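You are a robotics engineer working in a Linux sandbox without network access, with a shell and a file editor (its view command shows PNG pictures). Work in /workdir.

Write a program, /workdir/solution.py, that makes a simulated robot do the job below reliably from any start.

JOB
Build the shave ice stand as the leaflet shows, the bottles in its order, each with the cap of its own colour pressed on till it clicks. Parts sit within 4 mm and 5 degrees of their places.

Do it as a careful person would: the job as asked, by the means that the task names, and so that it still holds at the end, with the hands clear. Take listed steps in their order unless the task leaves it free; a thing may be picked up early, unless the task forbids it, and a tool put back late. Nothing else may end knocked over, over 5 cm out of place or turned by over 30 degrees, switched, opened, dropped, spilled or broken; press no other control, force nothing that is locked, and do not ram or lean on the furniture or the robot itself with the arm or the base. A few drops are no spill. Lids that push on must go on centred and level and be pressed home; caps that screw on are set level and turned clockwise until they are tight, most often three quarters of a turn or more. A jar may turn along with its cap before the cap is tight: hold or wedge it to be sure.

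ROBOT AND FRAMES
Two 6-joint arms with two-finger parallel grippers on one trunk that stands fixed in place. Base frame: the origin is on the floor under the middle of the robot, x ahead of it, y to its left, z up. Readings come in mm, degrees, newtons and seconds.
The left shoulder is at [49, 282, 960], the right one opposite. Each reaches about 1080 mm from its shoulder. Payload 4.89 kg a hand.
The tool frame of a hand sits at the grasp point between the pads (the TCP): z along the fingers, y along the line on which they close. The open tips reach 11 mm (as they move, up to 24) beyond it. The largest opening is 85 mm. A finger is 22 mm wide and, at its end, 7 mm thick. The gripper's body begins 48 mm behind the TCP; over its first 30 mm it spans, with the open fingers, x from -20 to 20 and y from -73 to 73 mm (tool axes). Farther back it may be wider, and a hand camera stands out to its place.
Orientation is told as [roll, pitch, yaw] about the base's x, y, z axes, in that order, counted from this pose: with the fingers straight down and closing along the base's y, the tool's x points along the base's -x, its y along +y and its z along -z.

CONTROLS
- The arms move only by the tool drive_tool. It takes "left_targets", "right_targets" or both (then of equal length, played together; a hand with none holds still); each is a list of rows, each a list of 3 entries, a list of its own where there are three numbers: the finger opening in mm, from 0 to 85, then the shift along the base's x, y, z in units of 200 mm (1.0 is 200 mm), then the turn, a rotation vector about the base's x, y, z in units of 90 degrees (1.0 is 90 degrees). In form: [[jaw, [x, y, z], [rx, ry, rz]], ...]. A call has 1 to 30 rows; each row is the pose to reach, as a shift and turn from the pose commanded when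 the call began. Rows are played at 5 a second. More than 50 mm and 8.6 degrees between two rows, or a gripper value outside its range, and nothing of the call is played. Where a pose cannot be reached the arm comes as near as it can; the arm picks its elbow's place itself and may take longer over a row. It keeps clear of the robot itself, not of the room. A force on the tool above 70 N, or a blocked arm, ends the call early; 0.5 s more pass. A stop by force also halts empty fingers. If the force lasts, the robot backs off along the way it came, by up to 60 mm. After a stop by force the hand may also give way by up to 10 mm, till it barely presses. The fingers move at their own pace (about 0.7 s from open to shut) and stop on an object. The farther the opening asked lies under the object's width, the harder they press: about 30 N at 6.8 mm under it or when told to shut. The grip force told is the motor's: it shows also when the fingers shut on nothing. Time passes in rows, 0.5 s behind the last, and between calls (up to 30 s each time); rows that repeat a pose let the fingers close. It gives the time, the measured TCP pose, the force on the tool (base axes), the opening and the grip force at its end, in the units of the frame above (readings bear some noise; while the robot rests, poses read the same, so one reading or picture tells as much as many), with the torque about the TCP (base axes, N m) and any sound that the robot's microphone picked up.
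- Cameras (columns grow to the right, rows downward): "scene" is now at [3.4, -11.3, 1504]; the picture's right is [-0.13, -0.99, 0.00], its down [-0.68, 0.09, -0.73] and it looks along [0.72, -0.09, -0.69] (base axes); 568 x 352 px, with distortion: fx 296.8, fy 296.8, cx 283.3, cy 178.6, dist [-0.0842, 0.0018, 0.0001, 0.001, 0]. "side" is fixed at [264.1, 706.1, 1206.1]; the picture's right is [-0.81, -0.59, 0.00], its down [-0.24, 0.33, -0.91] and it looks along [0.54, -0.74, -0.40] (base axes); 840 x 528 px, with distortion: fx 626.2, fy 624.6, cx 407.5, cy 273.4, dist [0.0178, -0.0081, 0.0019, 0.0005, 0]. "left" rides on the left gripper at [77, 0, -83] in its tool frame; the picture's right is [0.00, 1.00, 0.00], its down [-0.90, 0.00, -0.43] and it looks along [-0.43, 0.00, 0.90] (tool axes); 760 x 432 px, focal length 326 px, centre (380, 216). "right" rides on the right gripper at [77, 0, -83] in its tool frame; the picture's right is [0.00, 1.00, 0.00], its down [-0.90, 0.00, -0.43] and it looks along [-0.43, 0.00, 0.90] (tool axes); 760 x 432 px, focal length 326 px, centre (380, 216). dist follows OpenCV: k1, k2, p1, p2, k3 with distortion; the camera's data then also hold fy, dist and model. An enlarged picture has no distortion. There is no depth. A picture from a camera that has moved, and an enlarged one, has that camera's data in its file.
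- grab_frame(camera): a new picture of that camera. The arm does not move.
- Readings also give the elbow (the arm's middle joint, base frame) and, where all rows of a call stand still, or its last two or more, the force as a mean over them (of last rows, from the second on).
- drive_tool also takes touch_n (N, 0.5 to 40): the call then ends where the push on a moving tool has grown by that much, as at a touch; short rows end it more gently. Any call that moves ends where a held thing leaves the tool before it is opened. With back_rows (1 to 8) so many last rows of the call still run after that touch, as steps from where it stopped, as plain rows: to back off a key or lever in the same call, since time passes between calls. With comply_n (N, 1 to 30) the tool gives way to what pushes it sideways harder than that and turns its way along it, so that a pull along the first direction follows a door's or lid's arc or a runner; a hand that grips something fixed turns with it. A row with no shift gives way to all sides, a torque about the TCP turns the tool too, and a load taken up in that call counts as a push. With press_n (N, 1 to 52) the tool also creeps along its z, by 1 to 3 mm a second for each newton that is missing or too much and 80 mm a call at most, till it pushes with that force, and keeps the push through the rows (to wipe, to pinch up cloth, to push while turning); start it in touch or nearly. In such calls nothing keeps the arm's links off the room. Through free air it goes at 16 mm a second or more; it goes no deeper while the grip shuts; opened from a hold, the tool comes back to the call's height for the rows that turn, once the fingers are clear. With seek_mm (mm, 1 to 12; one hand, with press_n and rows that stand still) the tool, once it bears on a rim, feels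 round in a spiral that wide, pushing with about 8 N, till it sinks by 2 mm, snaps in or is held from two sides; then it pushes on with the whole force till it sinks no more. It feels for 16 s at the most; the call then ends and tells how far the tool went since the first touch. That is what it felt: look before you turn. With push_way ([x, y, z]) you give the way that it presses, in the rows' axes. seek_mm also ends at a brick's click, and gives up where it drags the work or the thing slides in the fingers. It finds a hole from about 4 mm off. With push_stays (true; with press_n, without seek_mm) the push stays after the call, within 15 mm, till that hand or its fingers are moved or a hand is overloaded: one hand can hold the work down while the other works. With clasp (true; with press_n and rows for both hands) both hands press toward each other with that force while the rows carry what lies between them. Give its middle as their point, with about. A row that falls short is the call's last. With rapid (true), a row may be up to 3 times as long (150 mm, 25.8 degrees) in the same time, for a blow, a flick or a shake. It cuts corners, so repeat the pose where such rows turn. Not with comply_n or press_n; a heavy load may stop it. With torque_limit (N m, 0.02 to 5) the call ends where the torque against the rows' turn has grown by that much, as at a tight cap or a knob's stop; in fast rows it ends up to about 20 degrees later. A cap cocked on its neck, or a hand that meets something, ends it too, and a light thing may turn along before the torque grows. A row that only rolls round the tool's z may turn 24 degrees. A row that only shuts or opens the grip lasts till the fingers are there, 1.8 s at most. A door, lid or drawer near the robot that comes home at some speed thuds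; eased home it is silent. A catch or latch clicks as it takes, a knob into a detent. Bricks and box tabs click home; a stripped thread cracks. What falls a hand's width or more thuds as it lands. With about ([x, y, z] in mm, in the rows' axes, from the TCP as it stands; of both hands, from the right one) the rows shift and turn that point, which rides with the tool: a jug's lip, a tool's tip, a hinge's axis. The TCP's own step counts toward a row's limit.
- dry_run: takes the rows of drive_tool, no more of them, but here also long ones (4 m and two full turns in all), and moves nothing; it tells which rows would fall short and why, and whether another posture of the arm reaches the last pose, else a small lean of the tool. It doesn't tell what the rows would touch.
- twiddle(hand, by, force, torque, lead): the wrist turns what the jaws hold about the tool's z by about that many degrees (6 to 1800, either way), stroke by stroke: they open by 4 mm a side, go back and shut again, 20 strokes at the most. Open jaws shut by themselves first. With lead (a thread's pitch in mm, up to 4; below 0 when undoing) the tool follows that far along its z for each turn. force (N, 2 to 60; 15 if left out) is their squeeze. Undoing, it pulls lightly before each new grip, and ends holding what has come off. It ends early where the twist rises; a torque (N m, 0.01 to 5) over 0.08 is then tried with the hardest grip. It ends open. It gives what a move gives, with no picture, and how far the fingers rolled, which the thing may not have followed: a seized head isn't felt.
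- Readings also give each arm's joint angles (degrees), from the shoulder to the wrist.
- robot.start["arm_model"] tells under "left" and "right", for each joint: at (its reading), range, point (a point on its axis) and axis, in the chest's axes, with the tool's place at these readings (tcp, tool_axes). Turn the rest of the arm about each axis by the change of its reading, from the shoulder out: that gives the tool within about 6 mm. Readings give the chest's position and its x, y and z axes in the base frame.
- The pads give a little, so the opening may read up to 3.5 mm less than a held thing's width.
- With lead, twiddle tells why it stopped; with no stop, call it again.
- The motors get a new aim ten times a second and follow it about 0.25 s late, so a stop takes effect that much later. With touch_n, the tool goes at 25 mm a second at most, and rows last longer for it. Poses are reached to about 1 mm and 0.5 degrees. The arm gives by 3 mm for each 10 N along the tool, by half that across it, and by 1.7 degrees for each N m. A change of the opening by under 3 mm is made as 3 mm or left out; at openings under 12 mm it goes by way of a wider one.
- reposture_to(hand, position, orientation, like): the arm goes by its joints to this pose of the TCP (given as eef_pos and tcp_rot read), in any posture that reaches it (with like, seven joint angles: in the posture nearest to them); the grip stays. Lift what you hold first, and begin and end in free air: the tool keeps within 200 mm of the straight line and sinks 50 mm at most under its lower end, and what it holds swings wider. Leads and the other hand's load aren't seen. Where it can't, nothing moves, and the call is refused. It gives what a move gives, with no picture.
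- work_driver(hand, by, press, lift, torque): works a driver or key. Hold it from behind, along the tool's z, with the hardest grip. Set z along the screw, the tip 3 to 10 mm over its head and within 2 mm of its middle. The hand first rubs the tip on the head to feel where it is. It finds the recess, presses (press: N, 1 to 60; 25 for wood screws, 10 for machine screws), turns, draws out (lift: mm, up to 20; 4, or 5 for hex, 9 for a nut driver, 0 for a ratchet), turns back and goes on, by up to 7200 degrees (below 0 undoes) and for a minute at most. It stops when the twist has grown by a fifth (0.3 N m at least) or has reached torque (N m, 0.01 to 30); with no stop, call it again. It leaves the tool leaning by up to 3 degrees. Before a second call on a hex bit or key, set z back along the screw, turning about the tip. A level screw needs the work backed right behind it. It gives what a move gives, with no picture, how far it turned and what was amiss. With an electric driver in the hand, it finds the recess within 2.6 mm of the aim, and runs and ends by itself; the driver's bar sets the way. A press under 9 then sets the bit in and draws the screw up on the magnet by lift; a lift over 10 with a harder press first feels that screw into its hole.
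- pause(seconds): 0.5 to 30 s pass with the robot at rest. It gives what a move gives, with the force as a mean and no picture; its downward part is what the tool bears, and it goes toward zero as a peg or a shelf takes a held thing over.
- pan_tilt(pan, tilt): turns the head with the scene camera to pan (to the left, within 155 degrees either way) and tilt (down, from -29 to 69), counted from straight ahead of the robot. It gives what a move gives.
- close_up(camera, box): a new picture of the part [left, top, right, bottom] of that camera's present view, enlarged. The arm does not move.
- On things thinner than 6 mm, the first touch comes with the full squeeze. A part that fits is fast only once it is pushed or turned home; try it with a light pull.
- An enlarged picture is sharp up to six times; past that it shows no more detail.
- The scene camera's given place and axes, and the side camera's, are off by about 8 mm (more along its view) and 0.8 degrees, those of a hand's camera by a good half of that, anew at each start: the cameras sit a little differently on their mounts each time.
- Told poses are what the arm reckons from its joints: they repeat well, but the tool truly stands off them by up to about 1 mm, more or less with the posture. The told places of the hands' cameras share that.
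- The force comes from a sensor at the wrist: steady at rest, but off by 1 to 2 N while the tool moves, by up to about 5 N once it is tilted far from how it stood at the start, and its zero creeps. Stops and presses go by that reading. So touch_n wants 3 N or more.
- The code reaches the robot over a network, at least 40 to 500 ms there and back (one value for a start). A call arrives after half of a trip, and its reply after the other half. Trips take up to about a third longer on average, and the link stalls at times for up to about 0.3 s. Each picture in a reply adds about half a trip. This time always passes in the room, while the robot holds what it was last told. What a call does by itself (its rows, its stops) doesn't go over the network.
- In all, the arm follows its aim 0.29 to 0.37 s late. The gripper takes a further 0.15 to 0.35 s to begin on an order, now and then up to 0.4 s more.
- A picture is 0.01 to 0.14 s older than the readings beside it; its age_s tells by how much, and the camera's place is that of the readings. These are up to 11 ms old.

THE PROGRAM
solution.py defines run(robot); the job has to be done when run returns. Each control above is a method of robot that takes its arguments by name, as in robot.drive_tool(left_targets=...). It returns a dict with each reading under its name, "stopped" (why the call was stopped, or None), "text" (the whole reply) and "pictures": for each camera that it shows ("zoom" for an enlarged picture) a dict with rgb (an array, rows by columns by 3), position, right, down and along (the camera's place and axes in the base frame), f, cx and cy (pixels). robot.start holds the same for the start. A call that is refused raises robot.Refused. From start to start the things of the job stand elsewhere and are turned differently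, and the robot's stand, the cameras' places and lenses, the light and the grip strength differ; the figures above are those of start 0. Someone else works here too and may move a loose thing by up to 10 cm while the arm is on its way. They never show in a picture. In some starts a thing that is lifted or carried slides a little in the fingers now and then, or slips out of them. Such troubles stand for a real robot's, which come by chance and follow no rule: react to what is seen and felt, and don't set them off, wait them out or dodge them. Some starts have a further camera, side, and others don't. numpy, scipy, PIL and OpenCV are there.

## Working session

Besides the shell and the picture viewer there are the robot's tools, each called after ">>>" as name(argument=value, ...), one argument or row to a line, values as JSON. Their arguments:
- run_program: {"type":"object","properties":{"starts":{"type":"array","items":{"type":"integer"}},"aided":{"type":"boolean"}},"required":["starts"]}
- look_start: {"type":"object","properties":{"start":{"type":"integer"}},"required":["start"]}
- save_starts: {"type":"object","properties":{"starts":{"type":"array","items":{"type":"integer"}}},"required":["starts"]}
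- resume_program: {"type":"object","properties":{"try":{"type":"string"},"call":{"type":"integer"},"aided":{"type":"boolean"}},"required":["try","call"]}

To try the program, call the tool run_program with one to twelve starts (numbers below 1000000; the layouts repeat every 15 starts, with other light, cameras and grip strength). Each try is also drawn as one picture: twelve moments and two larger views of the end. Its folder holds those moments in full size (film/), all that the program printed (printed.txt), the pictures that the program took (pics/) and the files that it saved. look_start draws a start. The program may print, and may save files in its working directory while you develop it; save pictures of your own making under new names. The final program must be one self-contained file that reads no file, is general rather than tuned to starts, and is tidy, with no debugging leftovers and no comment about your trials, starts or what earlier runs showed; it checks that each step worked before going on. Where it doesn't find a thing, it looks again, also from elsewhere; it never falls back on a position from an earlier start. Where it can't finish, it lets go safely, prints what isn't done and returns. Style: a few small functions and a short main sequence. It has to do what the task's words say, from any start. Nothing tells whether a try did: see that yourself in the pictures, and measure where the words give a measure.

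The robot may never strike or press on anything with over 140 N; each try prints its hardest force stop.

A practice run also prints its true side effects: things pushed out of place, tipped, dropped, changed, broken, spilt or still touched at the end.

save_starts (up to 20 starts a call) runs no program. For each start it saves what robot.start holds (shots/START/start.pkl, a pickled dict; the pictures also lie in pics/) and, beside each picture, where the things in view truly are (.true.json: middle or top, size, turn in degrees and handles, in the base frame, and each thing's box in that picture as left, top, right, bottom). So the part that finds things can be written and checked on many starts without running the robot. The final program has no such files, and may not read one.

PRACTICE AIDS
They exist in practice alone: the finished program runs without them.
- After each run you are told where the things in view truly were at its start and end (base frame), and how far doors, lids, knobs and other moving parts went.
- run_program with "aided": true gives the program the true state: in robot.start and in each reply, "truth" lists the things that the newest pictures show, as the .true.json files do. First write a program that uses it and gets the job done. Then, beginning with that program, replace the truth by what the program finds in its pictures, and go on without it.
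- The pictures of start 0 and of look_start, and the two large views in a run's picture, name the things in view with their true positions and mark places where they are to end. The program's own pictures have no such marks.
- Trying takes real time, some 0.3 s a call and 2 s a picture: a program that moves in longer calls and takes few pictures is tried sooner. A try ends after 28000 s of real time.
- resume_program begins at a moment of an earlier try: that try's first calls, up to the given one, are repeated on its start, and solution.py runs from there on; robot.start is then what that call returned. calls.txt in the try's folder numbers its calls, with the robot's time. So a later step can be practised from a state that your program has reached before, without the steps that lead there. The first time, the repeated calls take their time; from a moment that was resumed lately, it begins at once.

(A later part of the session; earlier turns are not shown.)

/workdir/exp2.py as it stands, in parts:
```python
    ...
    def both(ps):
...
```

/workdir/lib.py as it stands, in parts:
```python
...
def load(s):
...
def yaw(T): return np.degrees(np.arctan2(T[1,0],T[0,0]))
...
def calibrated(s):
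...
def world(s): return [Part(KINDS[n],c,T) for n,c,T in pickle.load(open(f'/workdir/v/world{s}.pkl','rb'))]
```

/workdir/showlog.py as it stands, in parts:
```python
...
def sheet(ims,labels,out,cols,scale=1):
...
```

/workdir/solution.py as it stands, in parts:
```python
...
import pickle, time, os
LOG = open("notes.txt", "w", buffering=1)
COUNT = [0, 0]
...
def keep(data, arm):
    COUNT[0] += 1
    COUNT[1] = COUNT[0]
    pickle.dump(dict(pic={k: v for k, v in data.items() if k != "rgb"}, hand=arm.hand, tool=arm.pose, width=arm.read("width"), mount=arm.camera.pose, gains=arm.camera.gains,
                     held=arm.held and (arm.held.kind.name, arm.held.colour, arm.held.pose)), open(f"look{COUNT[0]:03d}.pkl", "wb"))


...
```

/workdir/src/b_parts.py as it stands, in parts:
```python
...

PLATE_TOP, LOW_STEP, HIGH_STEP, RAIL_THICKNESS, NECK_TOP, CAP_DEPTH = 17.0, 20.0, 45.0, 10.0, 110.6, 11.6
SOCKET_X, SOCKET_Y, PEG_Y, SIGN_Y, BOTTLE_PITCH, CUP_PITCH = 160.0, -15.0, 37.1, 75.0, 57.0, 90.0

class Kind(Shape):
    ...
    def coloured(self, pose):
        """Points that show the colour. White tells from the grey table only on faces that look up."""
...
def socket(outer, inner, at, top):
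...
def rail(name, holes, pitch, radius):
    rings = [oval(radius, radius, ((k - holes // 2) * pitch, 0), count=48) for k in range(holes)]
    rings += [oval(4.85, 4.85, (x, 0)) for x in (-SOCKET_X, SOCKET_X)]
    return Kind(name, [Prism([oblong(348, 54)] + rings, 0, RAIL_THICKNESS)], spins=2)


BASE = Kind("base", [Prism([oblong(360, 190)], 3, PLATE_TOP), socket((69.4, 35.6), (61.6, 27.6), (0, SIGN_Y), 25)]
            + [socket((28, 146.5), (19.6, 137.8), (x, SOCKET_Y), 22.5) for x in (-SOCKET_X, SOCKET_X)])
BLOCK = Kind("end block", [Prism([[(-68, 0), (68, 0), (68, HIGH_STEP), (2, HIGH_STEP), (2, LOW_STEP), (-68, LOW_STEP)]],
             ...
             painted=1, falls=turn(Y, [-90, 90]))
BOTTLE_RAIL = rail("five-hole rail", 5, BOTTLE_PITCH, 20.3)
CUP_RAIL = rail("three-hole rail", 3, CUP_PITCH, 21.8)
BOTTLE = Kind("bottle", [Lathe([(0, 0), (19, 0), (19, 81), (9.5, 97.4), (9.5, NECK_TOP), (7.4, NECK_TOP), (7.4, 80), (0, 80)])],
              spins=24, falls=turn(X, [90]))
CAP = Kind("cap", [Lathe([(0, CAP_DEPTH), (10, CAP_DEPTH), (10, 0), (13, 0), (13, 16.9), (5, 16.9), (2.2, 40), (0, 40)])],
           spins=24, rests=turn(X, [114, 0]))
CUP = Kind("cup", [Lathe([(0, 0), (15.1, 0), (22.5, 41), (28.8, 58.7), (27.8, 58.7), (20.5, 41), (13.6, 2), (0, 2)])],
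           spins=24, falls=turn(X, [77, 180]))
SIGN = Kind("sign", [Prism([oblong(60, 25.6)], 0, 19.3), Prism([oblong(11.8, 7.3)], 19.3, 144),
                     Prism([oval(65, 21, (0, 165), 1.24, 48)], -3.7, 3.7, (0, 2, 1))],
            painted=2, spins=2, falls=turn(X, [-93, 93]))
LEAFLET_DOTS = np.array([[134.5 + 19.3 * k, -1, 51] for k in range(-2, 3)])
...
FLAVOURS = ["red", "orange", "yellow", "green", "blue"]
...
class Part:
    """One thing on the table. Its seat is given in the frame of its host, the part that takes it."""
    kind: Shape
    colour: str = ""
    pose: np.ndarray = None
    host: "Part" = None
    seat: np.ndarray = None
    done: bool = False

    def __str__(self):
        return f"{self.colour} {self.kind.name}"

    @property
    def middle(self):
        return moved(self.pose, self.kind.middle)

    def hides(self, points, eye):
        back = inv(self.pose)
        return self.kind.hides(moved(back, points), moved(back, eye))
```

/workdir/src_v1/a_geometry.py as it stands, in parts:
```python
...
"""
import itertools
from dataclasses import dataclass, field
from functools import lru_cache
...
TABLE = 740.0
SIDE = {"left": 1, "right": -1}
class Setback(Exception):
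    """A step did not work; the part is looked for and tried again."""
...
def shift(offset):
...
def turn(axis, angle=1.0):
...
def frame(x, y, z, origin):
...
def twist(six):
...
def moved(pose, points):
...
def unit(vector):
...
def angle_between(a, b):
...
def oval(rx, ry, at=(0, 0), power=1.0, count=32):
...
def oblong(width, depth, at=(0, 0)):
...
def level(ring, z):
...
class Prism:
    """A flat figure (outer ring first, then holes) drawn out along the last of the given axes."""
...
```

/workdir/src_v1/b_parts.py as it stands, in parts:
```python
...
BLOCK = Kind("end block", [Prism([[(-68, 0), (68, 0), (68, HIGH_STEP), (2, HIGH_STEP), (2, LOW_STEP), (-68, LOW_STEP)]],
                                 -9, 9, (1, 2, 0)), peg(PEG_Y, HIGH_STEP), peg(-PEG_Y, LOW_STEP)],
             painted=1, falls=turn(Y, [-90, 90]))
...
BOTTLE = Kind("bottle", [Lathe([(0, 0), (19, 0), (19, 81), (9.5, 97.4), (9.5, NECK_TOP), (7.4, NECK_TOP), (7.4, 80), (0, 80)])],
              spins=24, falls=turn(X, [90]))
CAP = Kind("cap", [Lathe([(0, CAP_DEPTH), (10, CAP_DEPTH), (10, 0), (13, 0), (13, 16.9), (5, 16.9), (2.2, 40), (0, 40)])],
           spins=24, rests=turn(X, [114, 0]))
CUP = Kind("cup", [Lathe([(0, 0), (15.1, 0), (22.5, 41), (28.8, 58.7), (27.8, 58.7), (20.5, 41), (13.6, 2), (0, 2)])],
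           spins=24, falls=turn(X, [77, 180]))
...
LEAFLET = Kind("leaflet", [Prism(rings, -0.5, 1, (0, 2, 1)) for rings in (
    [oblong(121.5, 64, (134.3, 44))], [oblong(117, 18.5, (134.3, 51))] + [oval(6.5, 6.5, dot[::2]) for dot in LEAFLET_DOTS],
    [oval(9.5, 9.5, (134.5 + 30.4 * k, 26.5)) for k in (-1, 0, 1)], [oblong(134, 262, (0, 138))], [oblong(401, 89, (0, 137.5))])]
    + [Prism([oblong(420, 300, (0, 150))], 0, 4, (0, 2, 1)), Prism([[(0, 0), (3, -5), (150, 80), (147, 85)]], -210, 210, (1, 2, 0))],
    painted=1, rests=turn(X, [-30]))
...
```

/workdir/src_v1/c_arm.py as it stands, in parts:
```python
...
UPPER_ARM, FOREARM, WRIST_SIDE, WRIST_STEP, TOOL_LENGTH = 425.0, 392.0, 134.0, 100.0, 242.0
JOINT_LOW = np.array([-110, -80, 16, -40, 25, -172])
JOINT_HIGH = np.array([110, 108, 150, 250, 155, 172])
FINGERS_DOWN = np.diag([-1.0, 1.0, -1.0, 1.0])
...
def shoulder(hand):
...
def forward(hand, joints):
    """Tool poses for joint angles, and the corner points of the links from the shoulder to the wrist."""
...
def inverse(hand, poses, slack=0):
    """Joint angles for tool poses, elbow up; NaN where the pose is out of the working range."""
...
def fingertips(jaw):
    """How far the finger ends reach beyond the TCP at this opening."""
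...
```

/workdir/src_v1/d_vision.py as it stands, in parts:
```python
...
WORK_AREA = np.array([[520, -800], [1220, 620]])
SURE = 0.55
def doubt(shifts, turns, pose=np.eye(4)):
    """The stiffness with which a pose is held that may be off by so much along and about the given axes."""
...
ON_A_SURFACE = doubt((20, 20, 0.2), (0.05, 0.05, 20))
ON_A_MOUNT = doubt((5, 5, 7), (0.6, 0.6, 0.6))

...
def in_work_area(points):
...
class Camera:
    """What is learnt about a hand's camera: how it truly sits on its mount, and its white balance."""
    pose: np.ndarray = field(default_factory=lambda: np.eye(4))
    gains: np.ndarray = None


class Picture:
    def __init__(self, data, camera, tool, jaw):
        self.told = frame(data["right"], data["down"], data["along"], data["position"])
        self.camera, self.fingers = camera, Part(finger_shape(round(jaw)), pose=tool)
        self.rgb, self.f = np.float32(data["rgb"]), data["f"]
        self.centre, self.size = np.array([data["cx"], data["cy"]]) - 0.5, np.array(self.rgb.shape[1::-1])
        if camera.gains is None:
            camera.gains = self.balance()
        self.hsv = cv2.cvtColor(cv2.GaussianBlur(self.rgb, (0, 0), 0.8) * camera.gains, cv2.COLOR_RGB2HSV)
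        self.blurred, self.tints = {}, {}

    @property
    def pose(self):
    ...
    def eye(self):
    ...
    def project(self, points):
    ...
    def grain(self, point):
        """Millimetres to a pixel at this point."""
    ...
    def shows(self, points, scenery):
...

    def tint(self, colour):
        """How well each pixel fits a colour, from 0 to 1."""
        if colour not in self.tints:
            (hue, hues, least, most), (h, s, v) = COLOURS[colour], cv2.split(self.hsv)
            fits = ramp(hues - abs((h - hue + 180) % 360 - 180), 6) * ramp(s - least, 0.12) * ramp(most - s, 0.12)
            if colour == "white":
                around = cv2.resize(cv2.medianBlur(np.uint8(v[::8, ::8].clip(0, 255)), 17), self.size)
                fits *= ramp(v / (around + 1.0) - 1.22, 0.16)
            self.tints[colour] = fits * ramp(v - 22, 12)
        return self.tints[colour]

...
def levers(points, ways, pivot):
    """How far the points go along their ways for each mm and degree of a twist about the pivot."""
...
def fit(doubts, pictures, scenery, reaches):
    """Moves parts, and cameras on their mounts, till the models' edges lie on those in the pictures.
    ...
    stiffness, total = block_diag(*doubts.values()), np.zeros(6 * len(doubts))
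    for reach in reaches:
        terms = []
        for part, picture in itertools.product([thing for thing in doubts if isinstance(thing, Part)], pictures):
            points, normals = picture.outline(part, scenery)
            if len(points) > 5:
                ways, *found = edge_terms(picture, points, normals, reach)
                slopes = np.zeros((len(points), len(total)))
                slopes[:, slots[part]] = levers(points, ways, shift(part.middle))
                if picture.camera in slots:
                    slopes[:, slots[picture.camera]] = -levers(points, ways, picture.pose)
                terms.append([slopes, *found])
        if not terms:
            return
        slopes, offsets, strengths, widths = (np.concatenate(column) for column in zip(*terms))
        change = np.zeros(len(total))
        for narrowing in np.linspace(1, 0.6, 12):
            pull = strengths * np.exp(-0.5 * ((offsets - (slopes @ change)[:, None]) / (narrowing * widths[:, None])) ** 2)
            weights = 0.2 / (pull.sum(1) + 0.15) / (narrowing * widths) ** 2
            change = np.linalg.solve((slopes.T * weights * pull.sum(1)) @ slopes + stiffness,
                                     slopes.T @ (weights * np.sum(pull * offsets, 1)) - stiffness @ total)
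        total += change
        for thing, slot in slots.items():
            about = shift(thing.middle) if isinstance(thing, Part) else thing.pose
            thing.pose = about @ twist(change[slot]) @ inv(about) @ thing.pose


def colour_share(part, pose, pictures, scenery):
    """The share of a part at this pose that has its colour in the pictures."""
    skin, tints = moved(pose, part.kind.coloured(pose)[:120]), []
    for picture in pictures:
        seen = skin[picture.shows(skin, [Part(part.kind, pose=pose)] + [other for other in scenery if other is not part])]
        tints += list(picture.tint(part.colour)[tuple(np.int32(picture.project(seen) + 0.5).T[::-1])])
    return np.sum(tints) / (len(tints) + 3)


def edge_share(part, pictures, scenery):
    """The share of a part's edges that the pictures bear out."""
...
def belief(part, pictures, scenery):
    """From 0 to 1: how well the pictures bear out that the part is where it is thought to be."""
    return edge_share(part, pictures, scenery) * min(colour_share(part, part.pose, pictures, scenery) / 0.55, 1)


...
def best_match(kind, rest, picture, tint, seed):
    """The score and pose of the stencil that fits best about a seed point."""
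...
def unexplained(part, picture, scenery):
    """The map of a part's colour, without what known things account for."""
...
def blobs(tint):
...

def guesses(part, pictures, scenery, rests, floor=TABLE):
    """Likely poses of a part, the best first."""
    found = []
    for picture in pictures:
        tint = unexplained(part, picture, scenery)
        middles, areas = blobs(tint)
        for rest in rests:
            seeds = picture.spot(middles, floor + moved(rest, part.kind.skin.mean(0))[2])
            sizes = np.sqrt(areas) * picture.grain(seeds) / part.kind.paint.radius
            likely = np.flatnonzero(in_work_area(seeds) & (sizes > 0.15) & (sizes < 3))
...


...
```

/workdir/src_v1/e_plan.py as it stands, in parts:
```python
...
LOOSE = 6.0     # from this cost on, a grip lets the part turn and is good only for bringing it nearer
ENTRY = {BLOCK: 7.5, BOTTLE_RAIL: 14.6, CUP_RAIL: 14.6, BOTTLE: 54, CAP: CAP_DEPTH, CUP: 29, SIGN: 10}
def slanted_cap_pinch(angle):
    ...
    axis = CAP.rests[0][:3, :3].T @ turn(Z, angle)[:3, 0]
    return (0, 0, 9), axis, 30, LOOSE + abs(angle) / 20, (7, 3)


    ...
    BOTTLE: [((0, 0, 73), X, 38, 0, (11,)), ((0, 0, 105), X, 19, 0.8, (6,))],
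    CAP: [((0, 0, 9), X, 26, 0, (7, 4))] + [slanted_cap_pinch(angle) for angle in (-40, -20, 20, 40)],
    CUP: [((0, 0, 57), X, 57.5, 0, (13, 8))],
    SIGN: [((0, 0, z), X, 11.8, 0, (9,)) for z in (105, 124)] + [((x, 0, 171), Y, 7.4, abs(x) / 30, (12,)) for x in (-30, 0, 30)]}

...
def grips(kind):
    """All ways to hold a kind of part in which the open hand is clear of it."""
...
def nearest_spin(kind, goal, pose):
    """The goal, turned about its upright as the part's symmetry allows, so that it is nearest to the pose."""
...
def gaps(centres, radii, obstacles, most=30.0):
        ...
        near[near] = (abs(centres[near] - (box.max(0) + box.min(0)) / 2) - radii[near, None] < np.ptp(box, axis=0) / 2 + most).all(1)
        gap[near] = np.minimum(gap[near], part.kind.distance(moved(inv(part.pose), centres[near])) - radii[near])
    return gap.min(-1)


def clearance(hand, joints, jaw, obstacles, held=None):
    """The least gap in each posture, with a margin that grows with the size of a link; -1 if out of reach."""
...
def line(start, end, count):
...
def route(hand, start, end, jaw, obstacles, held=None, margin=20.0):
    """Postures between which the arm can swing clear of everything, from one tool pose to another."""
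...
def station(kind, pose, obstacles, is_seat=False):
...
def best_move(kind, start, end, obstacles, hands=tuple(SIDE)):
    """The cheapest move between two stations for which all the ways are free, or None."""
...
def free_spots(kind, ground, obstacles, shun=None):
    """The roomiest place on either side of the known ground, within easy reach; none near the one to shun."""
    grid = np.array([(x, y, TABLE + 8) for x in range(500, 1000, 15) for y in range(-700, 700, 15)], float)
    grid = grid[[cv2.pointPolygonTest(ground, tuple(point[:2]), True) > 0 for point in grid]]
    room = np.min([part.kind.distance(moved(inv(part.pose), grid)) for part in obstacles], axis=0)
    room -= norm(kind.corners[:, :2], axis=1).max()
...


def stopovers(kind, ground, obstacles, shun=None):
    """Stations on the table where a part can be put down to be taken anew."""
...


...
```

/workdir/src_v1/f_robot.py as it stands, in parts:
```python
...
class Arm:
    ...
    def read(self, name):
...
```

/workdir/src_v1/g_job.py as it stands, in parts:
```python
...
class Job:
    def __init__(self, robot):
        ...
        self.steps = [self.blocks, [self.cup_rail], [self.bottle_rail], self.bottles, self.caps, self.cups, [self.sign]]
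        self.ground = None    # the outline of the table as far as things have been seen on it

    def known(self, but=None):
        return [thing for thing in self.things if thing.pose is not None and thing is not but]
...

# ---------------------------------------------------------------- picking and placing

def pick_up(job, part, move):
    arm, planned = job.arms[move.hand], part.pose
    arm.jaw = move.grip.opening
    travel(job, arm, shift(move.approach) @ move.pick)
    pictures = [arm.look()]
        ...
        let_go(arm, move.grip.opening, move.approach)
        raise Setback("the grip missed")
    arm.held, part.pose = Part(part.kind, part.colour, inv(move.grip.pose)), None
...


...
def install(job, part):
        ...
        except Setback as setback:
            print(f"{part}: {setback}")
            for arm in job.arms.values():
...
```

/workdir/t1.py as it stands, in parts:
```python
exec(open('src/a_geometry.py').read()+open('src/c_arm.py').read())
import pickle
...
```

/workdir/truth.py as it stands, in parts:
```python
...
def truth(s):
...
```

```bash
cd /workdir && export OMP_NUM_THREADS=1 OPENBLAS_NUM_THREADS=1 && python - <<'E'
p='src/b_parts.py';s=open(p).read()
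for a,b in [("= 17.0, 20.0, 45.0, 10.0, 110.6, 11.6","= 16.5, 19.7, 44.7, 10.0, 110.3, 11.3"),
 ("160.0, -15.0, 37.1, 75.0, 57.0, 90.0","160.0, -15.0, 37.1, 74.2, 57.0, 90.0"),
 ("oval(4.85, 4.85,","oval(4.5, 4.5,"),
 ("Prism([oblong(360, 190)], 3, PLATE_TOP), socket((69.4, 35.6), (61.6, 27.6), (0, SIGN_Y), 25)","Prism([oblong(360, 189.5)], 3.6, 15.8), socket((69, 35.2), (61.4, 27.4), (0, SIGN_Y), 24.2)"),
 ("socket((28, 146.5), (19.6, 137.8)","socket((28.4, 146.5), (19.4, 137.4)"),
 ("BOTTLE_PITCH, 20.3)","BOTTLE_PITCH, 20.2)"),("CUP_PITCH, 21.8)","CUP_PITCH, 21.7)"),
 ("(0, 0), (19, 0), (19, 81), (9.5, 97.4), (9.5, NECK_TOP), (7.4, NECK_TOP), (7.4, 80), (0, 80)","(0, 0), (18.8, 0), (19, 80.8), (9.5, 97.6), (9.5, NECK_TOP), (7, NECK_TOP), (7, 80), (0, 80)"),
 ("(10, CAP_DEPTH), (10, 0), (13, 0), (13, 16.9), (5, 16.9), (2.2, 40)","(9.9, CAP_DEPTH), (9.9, 0), (12.9, 0), (12.8, 16.9), (5.6, 16.9), (2.1, 40)"),
 ("(15.1, 0), (22.5, 41), (28.8, 58.7), (27.8, 58.7)","(14.9, 0), (22.8, 41), (28.8, 58.7), (27.9, 58.7)"),
 ]:
    assert a in s,a
    s=s.replace(a,b)
open(p,'w').write(s)
E
cat > t8.py <<'E'
from lib import *
ims=[];lab=[]
for s in range(15):
    pics,cams,_=calibrated(s);W=world(s);sg=[p for p in W if p.kind is SIGN][0]
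    c=moved(sg.pose,Z*165)
    for side in(-1,1):
        sc=[(side*unit(p.eye-c)@sg.pose[:3,1]/p.grain(c)) if p.shows(c[None],[]).all() else -1 for p in pics]
        p=pics[int(np.argmax(sc))];q=p.project(c);z=70/(70/p.grain(c))
        im=cv2.warpAffine(np.uint8(p.rgb),np.c_[np.eye(2)*z,70-q*z],(140,140),flags=cv2.INTER_CUBIC)
        ims.append(im if max(sc)>0.1 else im*0);lab.append(f'{s} {side} y{yaw(sg.pose):.0f}')
sheet(ims,lab,'v/a.png',10,1)
for s in range(15):print(s,[(t['centre'],t['yaw']) for t in truth(s) if 'sign' in t['name'] or 'base' in t['name']])
E
python t8.py; cat t7.py
```

```text
0 [([865.0, -100.0, 752.0], -90.0), ([902.0, -405.0, 833.0], -53.0)]
1 [([865.0, -100.0, 752.0], -90.0), ([945.0, -380.0, 833.0], -69.0)]
2 [([852.0, -34.0, 752.0], 94.0), ([964.0, -347.0, 833.0], -63.0)]
3 [([901.0, -50.0, 752.0], -91.0), ([915.0, -324.0, 833.0], -95.0)]
4 [([881.0, -92.0, 752.0], -93.0), ([957.0, -374.0, 833.0], -92.0)]
5 [([865.0, -100.0, 752.0], -90.0), ([956.0, -377.0, 833.0], -89.0)]
6 [([860.0, -101.0, 752.0], -90.0), ([966.0, -387.0, 833.0], -77.0)]
7 [([856.0, -103.0, 752.0], -90.0), ([1012.0, -384.0, 833.0], -63.0)]
8 [([844.0, -81.0, 752.0], -88.0), ([922.0, -394.0, 833.0], -84.0)]
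9 [([862.0, -88.0, 752.0], 88.0), ([966.0, -386.0, 833.0], -81.0)]
10 [([847.0, -17.0, 752.0], -88.0), ([975.0, -358.0, 833.0], -82.0)]
11 [([865.0, -100.0, 752.0], -90.0), ([945.0, -363.0, 833.0], -81.0)]
12 [([865.0, -100.0, 752.0], -90.0), ([945.0, -365.0, 833.0], -87.0)]
13 [([891.0, -101.0, 752.0], -88.0), ([949.0, -397.0, 833.0], -99.0)]
14 [([879.0, -39.0, 752.0], -94.0), ([996.0, -348.0, 833.0], -105.0)]
from lib import *
def seats(W):
    base=W[0];by=lambda k:[p for p in W if p.kind is k]
    across=lambda p:moved(inv(base.pose),p.middle)[0]
    for p,x in zip(sorted(by(BLOCK),key=across),(-SOCKET_X,SOCKET_X)): p.host,p.seat=base,shift([x,SOCKET_Y,PLATE_TOP])
    W[2].host,W[2].seat=base,shift([0,SOCKET_Y-PEG_Y,PLATE_TOP+LOW_STEP]);W[1].host,W[1].seat=base,shift([0,SOCKET_Y+PEG_Y,PLATE_TOP+HIGH_STEP])
    for k,(b,c) in enumerate(zip(by(BOTTLE),by(CAP))):
        b.host,b.seat=W[1],shift([(k-2)*BOTTLE_PITCH,0,-HIGH_STEP]);c.host,c.seat=b,shift(Z*(NECK_TOP-CAP_DEPTH))
    for k,p in enumerate(sorted(by(CUP),key=across)): p.host,p.seat=W[2],shift([(k-1)*CUP_PITCH,0,-LOW_STEP])
    by(SIGN)[0].host,by(SIGN)[0].seat=base,shift([0,SIGN_Y,PLATE_TOP])
    return [by(BLOCK),[W[2]],[W[1]],by(BOTTLE),by(CAP),by(CUP),by(SIGN)]
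tilt=lambda T:int(round(angle_between(T[:3,2],-Z)))
for s in map(int,sys.argv[1:]):
    W=world(s);t=time.time();ground=cv2.convexHull(np.float32([p.middle[:2] for p in W]));out=[]
    for step in seats(W):
        for p in sorted(step,key=lambda p:p.middle[0]):
            txt=f'{p.kind.name[:3]}'
            for n in range(3):
                m=next_move(p,ground,[o for o in W if o is not p])
                if m is None: txt+=f' STUCK{p.middle[:2].round()}';break
                txt+=f' {m.hand[0].upper()}{m.grip.width:.0f}:{tilt(m.pick)}>{tilt(m.place)}'+(f'c{m.grip.cost:.1f}' if m.grip.cost>1.4 else '');p.pose=m.goal
                if m.is_seat:break
            p.pose=p.host.pose@p.seat;out.append(txt)
    print(s,round(time.time()-t),'|'.join(out))
```

View /workdir/v/a.png

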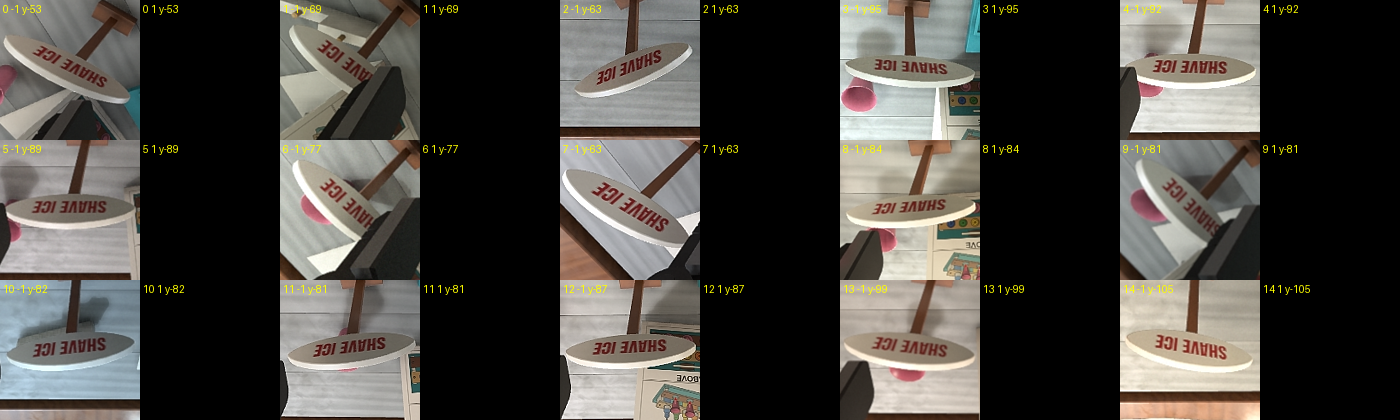

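```bash
cd /workdir && export OMP_NUM_THREADS=1 OPENBLAS_NUM_THREADS=1 && cat > t9.py <<'E'
from lib import *
for s in range(15):
    W=world(s)
    for p in W:
        if p.kind in(CAP,BOTTLE,CUP,BLOCK):
            hand='left' if p.middle[1]>-100 else 'right'
            d=(p.middle-shoulder(hand))[:2]
            if norm(d)>990:
                ax=p.pose[:3,2] if p.kind is CAP else p.pose[:3,1]
                rel=(np.degrees(np.arctan2(ax[1],ax[0])-np.arctan2(d[1],d[0]))+180)%360-180
                st=station(p.kind,p.pose,[o for o in W if o.kind is LEAFLET])
                ok=np.isfinite(st.costs).any(0)
                print(s,p,p.middle[:2].round(),'dist',round(norm(d)),'axis',round(rel),'n',ok.sum(),sorted({(round(g.cost,1)) for g,o in zip(grips(p.kind),ok) if o}))
print(sorted(round(p.middle[0]) for s in range(15) for p in world(s) if p.kind is CAP))
print([ (s,p.middle.round()) for s in range(15) for p in world(s) if p.kind is CAP and p.pose[2,2]>.9])
E
python t9.py
```

```text
0 red bottle [1085.  167.] dist 1055 axis -48 n 14 [0.0, 0.8]
0 yellow bottle [1039.  249.] dist 994 axis -54 n 22 [0.0, 0.8]
0 pink cup [1123. -377.] dist 1064 axis -112 n 8 [0.0, 0.5]
1 white end block [1054. -401.] dist 995 axis 138 n 32 [0.0, 0.7, 1.5, 2.0]
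1 red cap [1067.  273.] dist 1018 axis 87 n 1 [8.4]
3 orange bottle [1053.  290.] dist 1002 axis -79 n 20 [0.0, 0.8]
3 pink cup [1056. -404.] dist 996 axis -78 n 17 [0.0, 0.5]
3 red cap [1105.  194.] dist 1070 axis -81 n 0 []
4 pink cup [1093. -472.] dist 1034 axis -41 n 12 [0.0, 0.5]
5 blue bottle [1085.  323.] dist 1030 axis -108 n 20 [0.0, 0.8]
5 pink cup [1104. -517.] dist 1049 axis -85 n 12 [0.0, 0.5]
5 green cap [1096.  240.] dist 1052 axis 80 n 0 []
6 orange bottle [1018.   39.] dist 1031 axis -118 n 16 [0.0, 0.8]
6 green bottle [1044.  251.] dist 998 axis -31 n 20 [0.0, 0.8]
6 pink cup [1106. -360.] dist 1047 axis -133 n 12 [0.0, 0.5]
7 pink cup [1095. -539.] dist 1042 axis -88 n 12 [0.0, 0.5]
8 orange bottle [1017.   92.] dist 1011 axis -45 n 20 [0.0, 0.8]
8 green bottle [1041.  200.] dist 1005 axis -106 n 20 [0.0, 0.8]
8 pink cup [1073. -482.] dist 1014 axis -88 n 17 [0.0, 0.5]
9 pink cup [1049. -498.] dist 992 axis -102 n 22 [0.0, 0.5]
9 pink cup [1114. -367.] dist 1056 axis -121 n 9 [0.0, 0.5]
9 red cap [1088.  208.] dist 1050 axis -21 n 21 [0.0, 0.3, 7.0, 7.4, 8.0, 8.4]
10 white end block [1113. -399.] dist 1053 axis 107 n 10 [1.5, 2.0]
10 green cap [1063.  272.] dist 1014 axis -99 n 6 [8.0, 8.4]
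11 red bottle [1073.  195.] dist 1038 axis -34 n 16 [0.0, 0.8]
11 pink cup [1064. -392.] dist 1004 axis -118 n 17 [0.0, 0.5]
12 yellow bottle [1077.  319.] dist 1022 axis -88 n 20 [0.0, 0.8]
12 green cap [1037.  146.] dist 1015 axis 62 n 16 [7.0, 7.4, 8.0, 8.4]
13 red bottle [1099.  244.] dist 1053 axis -62 n 14 [0.0, 0.8]
13 pink cup [1097. -447.] dist 1037 axis -67 n 12 [0.0, 0.5]
14 green cap [1089.  359.] dist 1031 axis -80 n 4 [8.0, 8.4]
[606, 613, 617, 621, 624, 630, 655, 673, 676, 689, 690, 700, 711, 712, 712, 729, 741, 759, 763, 767, 771, 774, 775, 777, 778, 780, 782, 784, 785, 790, 791, 802, 810, 818, 822, 831, 831, 841, 843, 846, 848, 853, 854, 858, 877, 878, 879, 888, 891, 892, 897, 901, 904, 906, 910, 913, 919, 920, 936, 950, 959, 968, 987, 992, 1010, 1015, 1019, 1030, 1037, 1063, 1067, 1088, 1089, 1096, 1105]
[(5, array([784., 187., 760.]))]
```

```bash
cd /workdir && export OMP_NUM_THREADS=1 OPENBLAS_NUM_THREADS=1 && cat > t10.py <<'E'
from lib import *
import lib
for low in (16,10):
  JOINT_LOW[2]=low
  for dist in (1020,1050,1070,1085):
    out=[]
    for hd in range(-60,61,10):
        ok=[]
        for tilt in range(20,80,5):
            T=shift(shoulder('left')*[1,1,0]+[dist,0,743])@turn(Z,hd)@turn(Y,-tilt)@FINGERS_DOWN
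            T=shift(Z*(11*np.sin(np.radians(tilt))+7*np.cos(np.radians(tilt))))@T@shift(Z*(7-fingertips(38)))
            c=clearance('left',inverse('left',T[None]),38,[])[0]
            if c>1.5:ok.append(tilt)
        if ok:out.append(f'{hd}:{ok[0]}-{ok[-1]}')
    print(low,dist,' '.join(out))
E
python t10.py
```

```text
16 1020 -40:40-45 -30:35-45 -20:30-45 -10:30-45 0:30-45 10:30-45 20:30-45 30:35-45 40:40-45
16 1050 -20:40-45 -10:40-45 0:40-45 10:40-45 20:45-45
16 1070 
16 1085 
10 1020 -50:45-45 -40:35-45 -30:30-45 -20:30-45 -10:25-45 0:25-45 10:25-45 20:30-45 30:30-45 40:40-45
10 1050 -30:45-45 -20:40-45 -10:35-45 0:35-45 10:40-45 20:40-45
10 1070 -10:45-45 0:45-45
10 1085 
```

```bash
cd /workdir && export OMP_NUM_THREADS=1 OPENBLAS_NUM_THREADS=1 && sed -i 's/@turn(Y,-tilt)@FINGERS_DOWN/@turn(Y,-tilt)@turn(Z,180)@FINGERS_DOWN/; s/(1020,1050,1070,1085)/(1020,1050,1070,1085,1100)/' t10.py && python t10.py; python - <<'E'
import pickle
st=pickle.load(open('/workdir/shots/0/start.pkl','rb'))
print([j['range'] for j in st['arm_model']['left']['joints']] if 'joints' in st['arm_model']['left'] else st['arm_model']['left'])
E
```

```text
16 1020 -50:50-60 -40:40-60 -30:35-60 -20:30-55 -10:30-55 20:30-55 30:35-55 40:40-55
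16 1050 -30:50-60 -20:40-55 -10:40-55 20:45-55
16 1070 -10:50-55
16 1085 
16 1100 
10 1020 -50:45-60 -40:35-60 -30:30-60 -20:30-55 -10:25-55 20:30-55 30:30-55 40:40-55
10 1050 -30:45-60 -20:40-55 -10:35-55 20:40-55 30:50-55
10 1070 -20:50-55 -10:45-55
10 1085 
10 1100 
{'at': [4.52, 17.3, 0.0, 82.4, 99.71, 90.01, 4.49], 'range': [[-170.0, 170.0], [-95.0, 112.0], [0.0, 0.0], [2.0, 164.0], [-66.0, 273.0], [-170.0, 170.0], [-175.0, 175.0]], 'point': [[60.0, 420.0, 0.0], [49.1, 282.4, 0.0], [49.1, 282.4, 0.0], [185.5, 403.1, 405.8], [570.7, 372.6, 339.7], [560.6, 246.0, 339.7], [660.3, 238.1, 239.7]], 'axis': [[0.0, 0.0, -1.0], [0.0789, 0.9969, 0.0], [0.0, 0.0, 0.0], [0.0789, 0.9969, 0.0], [-0.0789, -0.9969, 0.0], [0.9969, -0.0789, 0.0], [0.0, -0.0002, 1.0]], 'slides': [False, False, False, False, False, False, False], 'tcp': [660.3, 238.1, 97.6], 'tool_axes': [[-1.0, 0.0006, 0.0], [0.0006, 1.0, 0.0002], [0.0, 0.0002, -1.0]]}
```

```bash
cd /workdir && export OMP_NUM_THREADS=1 OPENBLAS_NUM_THREADS=1 && python - <<'E'
def edit(p,pairs):
    s=open(p).read()
    for a,b in pairs:
        assert s.count(a)==1,(p,a,s.count(a))
        s=s.replace(a,b)
    open(p,'w').write(s)
edit('src/c_arm.py',[("[-110, -80, 16, -40, 25, -172]","[-110, -80, 9, -40, 25, -172]")])
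edit('src/b_parts.py',[("painted=2, spins=2, falls=turn(X, [-93, 93]))","painted=2, falls=turn(X, [-93, 93]))\nLETTERING = np.array([(x, -4.2, z) for x in range(-34, 35, 4) for z in (160, 165, 170)], float)"),
("""    def hides(self, points, eye):
        back = inv(self.pose)
        return self.kind.hides(moved(back, points), moved(back, eye))""",
"""    @property
    def pivot(self):
        return shift(self.middle)

    @property
    def carriers(self):
        \"\"\"The part itself and all that it sits in.\"\"\"
        return [self] + (self.host.carriers if self.done else [])

    def at(self, pose):
        return Part(self.kind, self.colour, pose)

    def distance(self, points):
        return self.kind.distance(moved(inv(self.pose), points))

    def hides(self, points, eye):
        back = inv(self.pose)
        return self.kind.hides(moved(back, points), moved(back, eye))""")])
edit('src/d_vision.py',[
("""ON_A_MOUNT = doubt""","""ANYHOW = doubt((10, 10, 10), (12, 12, 12))
ON_A_MOUNT = doubt"""),
("""    gains: np.ndarray = None

""","""    gains: np.ndarray = None
    pivot = property(lambda self: self.pose)
    carriers = property(lambda self: [self])

"""),
("""    def tint(self, colour):""","""    def sample(self, image, points):
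        \"\"\"The values of a map at the points; 0 outside the picture.\"\"\"
        pixels = np.int32(self.project(points).clip(-1, self.size) + 1.5)
        return np.pad(image, 1)[pixels[:, 1], pixels[:, 0]]

    def tint(self, colour):"""),
("""                slopes[:, slots[part]] = levers(points, ways, shift(part.middle))
""","""                for carrier in set(part.carriers) & set(slots):
                    slopes[:, slots[carrier]] = levers(points, ways, carrier.pivot)
"""),
("""        for thing, slot in slots.items():
            about = shift(thing.middle) if isinstance(thing, Part) else thing.pose
            thing.pose = about @ twist(change[slot]) @ inv(about) @ thing.pose
""","""        moves = {thing: thing.pivot @ twist(change[slot]) @ inv(thing.pivot) for thing, slot in slots.items()}
        for thing in slots:
            for carrier in thing.carriers:
                thing.pose = moves.get(carrier, np.eye(4)) @ thing.pose
"""),
("""def colour_share(part, pose, pictures, scenery):
    \"\"\"The share of a part at this pose that has its colour in the pictures.\"\"\"
    skin, tints = moved(pose, part.kind.coloured(pose)[:120]), []
    for picture in pictures:
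        seen = skin[picture.shows(skin, [Part(part.kind, pose=pose)] + [other for other in scenery if other is not part])]
        tints += list(picture.tint(part.colour)[tuple(np.int32(picture.project(seen) + 0.5).T[::-1])])
    return np.sum(tints) / (len(tints) + 3)
""","""def tints_at(points, colour, pictures, scenery):
    \"\"\"How well the points have the colour, wherever a picture shows them.\"\"\"
    return np.concatenate([picture.sample(picture.tint(colour), points[picture.shows(points, scenery)]) for picture in pictures])


def skin_tints(part, pictures, scenery):
    skin = moved(part.pose, part.kind.coloured(part.pose)[:120])
    return tints_at(skin, part.colour, pictures, [part] + [other for other in scenery if other is not part])


def colour_share(part, pictures, scenery):
    tints = skin_tints(part, pictures, scenery)
    return tints.sum() / (len(tints) + 3)
"""),
("min(colour_share(part, part.pose, pictures, scenery) / 0.55, 1)","min(colour_share(part, pictures, scenery) / 0.55, 1)"),
])
s=open('src/d_vision.py').read()
s=s[:s.index("def guesses(")]+'''def ranked(part, matches, pictures, scenery):
    """The poses of the best stencil matches, in the order in which all the pictures favour them."""
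    matches = sorted(matches, key=lambda match: -match[0])[:25]
    return [pose for _, pose in sorted(matches, key=lambda match: -match[0] * colour_share(part.at(match[1]), pictures, scenery))]


def guesses_on_table(part, pictures, scenery, rests):
    matches = []
    for picture in pictures:
        tint = unexplained(part, picture, scenery)
        middles, areas = blobs(tint)
        for rest in rests:
            seeds = picture.spot(middles, TABLE + moved(rest, part.kind.skin.mean(0))[2])
            sizes = np.sqrt(areas) * picture.grain(seeds) / part.kind.paint.radius
            likely = np.flatnonzero(in_work_area(seeds) & (sizes > 0.15) & (sizes < 3))
            matches += [best_match(part.kind, rest, picture, tint, seeds[k]) for k in likely[np.argsort(-sizes[likely])][:10]]
    return ranked(part, matches, pictures, scenery)


def guesses_anywhere(part, pictures, scenery):
    """Poses at any height and slant, about the place where the sights of the part's colour cross."""
    grid = np.mgrid[WORK_AREA[0, 0]:WORK_AREA[1, 0]:7, WORK_AREA[0, 1]:WORK_AREA[1, 1]:7, TABLE + 5:TABLE + 140:7].reshape(3, -1).T
    tints = [unexplained(part, picture, scenery) for picture in pictures]
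    votes = np.array([picture.sample(cv2.GaussianBlur(tint, (0, 0), 3), grid) for picture, tint in zip(pictures, tints)])
    total = votes.sum(0)
    crowd = (total >= 0.75 * total.max()) & (norm(grid - grid[total.argmax()], axis=1) < 1.5 * part.kind.radius)
    slants = turn(X, np.arange(0, 181, 20)) if part.kind.spins > 2 else part.kind.rests + part.kind.falls
    matches = [best_match(part.kind, slant, pictures[k], tints[k], grid[crowd].mean(0))
               for k in np.argsort(-votes[:, crowd].sum(1))[:3] if votes[k, crowd].mean() > 0.2 for slant in slants]
    return ranked(part, matches, pictures, scenery)


def alike(kind, a, b, within):
    """Whether two poses put a body in nearly the same space."""
    return abs(kind.distance(moved(inv(a) @ b, kind.cloud[:60]))).max() < within


def mirror_images(kind, pose):
    """Poses that are easily mistaken for this one: the base or a block turned end for end."""
    pivots = [shift(moved(pose, kind.middle + y * Y)) for y in {BASE: [0], BLOCK: [0, 35]}.get(kind, [])]
    return [pivot @ turn(Z, 180) @ inv(pivot) @ pose for pivot in pivots]


def lettering_in_front(sign, pictures, scenery):
    """The sign's pose, or that pose turned about, whichever has the red lettering on its front."""
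    poses = [sign.pose, sign.pose @ turn(Z, 180)]
    return max(poses, key=lambda pose: np.sum(tints_at(moved(pose, LETTERING), "red", pictures, [sign] + scenery) - 0.1))


def best_fit(part, guesses, pictures, scenery, freedom):
    """The belief in the best pose that comes of the guesses, and that pose."""
    best, tried = (0.0, None), []
    for guess in guesses:
        if len(tried) >= (2 if best[0] > SURE else 5):
            break
        if any(alike(part.kind, guess, other, part.kind.radius / 10) for other in tried):
            continue
        tried.append(guess)
        for probe in map(part.at, [guess] + mirror_images(part.kind, guess)):
            fit({probe: freedom}, pictures, scenery, np.geomspace(3 + part.kind.radius / 16, 1.5, 4))
            cloud = moved(probe.pose, part.kind.cloud)
            if all(other.distance(cloud).min() > -4.5 for other in scenery):
                pose = lettering_in_front(probe, pictures, scenery) if part.kind is SIGN else probe.pose
                best = max(best, (belief(probe, pictures, scenery), pose), key=lambda match: match[0])
    return best


def find(part, pictures, scenery, thorough=False):
    """Searches for a part as it usually rests and, if thorough, also fallen over or off the table top."""
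    on_table = lambda rests: best_fit(part, guesses_on_table(part, pictures, scenery, rests), pictures, scenery, ON_A_SURFACE)
    found = [on_table(part.kind.rests)]
    if thorough and found[0][0] < 0.75 and part.kind.falls:
        found.append(on_table(part.kind.falls))
    if thorough and max(sure for sure, _ in found) < 0.7 and part.kind not in (BASE, LEAFLET):
        sure, pose = best_fit(part, guesses_anywhere(part, pictures, scenery), pictures, scenery, ANYHOW)
        found.append((sure - 0.05, pose))
    return max(found, key=lambda match: match[0])
'''
open('src/d_vision.py','w').write(s)

edit('src/e_plan.py',[
("""    return (0, 0, 9), axis, 30, LOOSE + abs(angle) / 20, (7, 3)
""","""    spans = (CAP.corners - 9 * Z) @ axis
    return 9 * Z + axis * (spans.max() + spans.min()) / 2, axis, round(np.ptp(spans)), LOOSE + abs(angle) / 15, (8, 5)
"""),
("for angle in (-40, -20, 20, 40)]","for angle in (-80, -60, -40, -20, 20, 40, 60, 80)]"),
("SIGN: [((0, 0, z), X, 11.8, 0, (9,)) for z in (105, 124)] + [((x, 0, 171), Y, 7.4, abs(x) / 30, (12,)) for x in (-30, 0, 30)]}",
 "SIGN: [((x, 0, 171), Y, 7.4, abs(x) / 30, (12,)) for x in (-30, 0, 30)] + [((0, 0, z), X, 11.8, 2, (9, 4, 0)) for z in (70, 105, 124)]}"),
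("gap[near] = np.minimum(gap[near], part.kind.distance(moved(inv(part.pose), centres[near])) - radii[near])","gap[near] = np.minimum(gap[near], part.distance(centres[near]) - radii[near])"),
("room = np.min([part.kind.distance(moved(inv(part.pose), grid)) for part in obstacles], axis=0)","room = np.min([part.distance(grid) for part in obstacles], axis=0)"),
("True) > 0 for point in grid]]","True) > 25 for point in grid]]"),
])
s=open('src/e_plan.py').read()
s=s[:s.index("def stopovers(")]+'''def stopovers(kind, rests, ground, obstacles, shun=None):
    """Stations on the table where a part can be put down to be taken anew."""
    for spot, rest in itertools.product(free_spots(kind, ground, obstacles, shun), rests):
        for angle in range(0, 360 // (kind.spins if abs(rest[2, 2]) > 0.99 else 1), 30):
            yield station(kind, shift(spot) @ turn(Z, angle) @ rest, obstacles)


def next_move(part, ground, obstacles, shun=None):
    """The move to the part's seat; where no grip suits both ends, to the best stopover. None if it is hemmed in.

    With a place to shun, the part is only taken away from there.
    """
    kind = part.kind
    here = station(kind, part.pose, obstacles)
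    if not np.isfinite(here.costs).any():
        return None
    own = np.array([grip.cost for grip in grips(kind)])
    leg = lambda a, b: np.min(a.costs + b.costs + own)
    onward = lambda stop: 5 / (1 + np.isfinite(stop.costs).mean())
    if shun is None:
        seat = station(kind, part.host.pose @ part.seat, obstacles, is_seat=True)
        direct = best_move(kind, here, seat, obstacles)
        if direct or not np.isfinite(seat.costs).any():
            return direct
        onward = lambda stop, ease=onward: min(leg(stop, seat), 20 + ease(stop))
    for rests in (kind.rests, kind.falls[:1]):
        for stop in sorted(stopovers(kind, rests, ground, obstacles, shun), key=lambda stop: leg(here, stop) + onward(stop))[:6]:
            move = best_move(kind, here, stop, obstacles)
            if move:
                return move
    return None


def in_the_way(move, things):
    """Those of the things that the open hand would meet at either end of a move."""
    tools = np.vstack([line(shift(way) @ tool, tool, 8) for tool, way in ((move.pick, move.approach), (move.place, move.retreat))])
    postures = inverse(move.hand, tools[:16 if move.is_seat else 8])
    room = lambda obstacles: clearance(move.hand, postures, move.grip.opening, obstacles)
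    return [thing for thing in things if np.any(room([thing]) < np.minimum(room([]), 4))]
'''
open('src/e_plan.py','w').write(s)
E
cat > src/f_robot.py <<'E'


# ---------------------------------------------------------------- driving an arm

def tool_pose(hand, place, heading=0, tilt=0, spin=0):
    """A pose given for the left hand, mirrored if it is for the right."""
    side = SIDE[hand]
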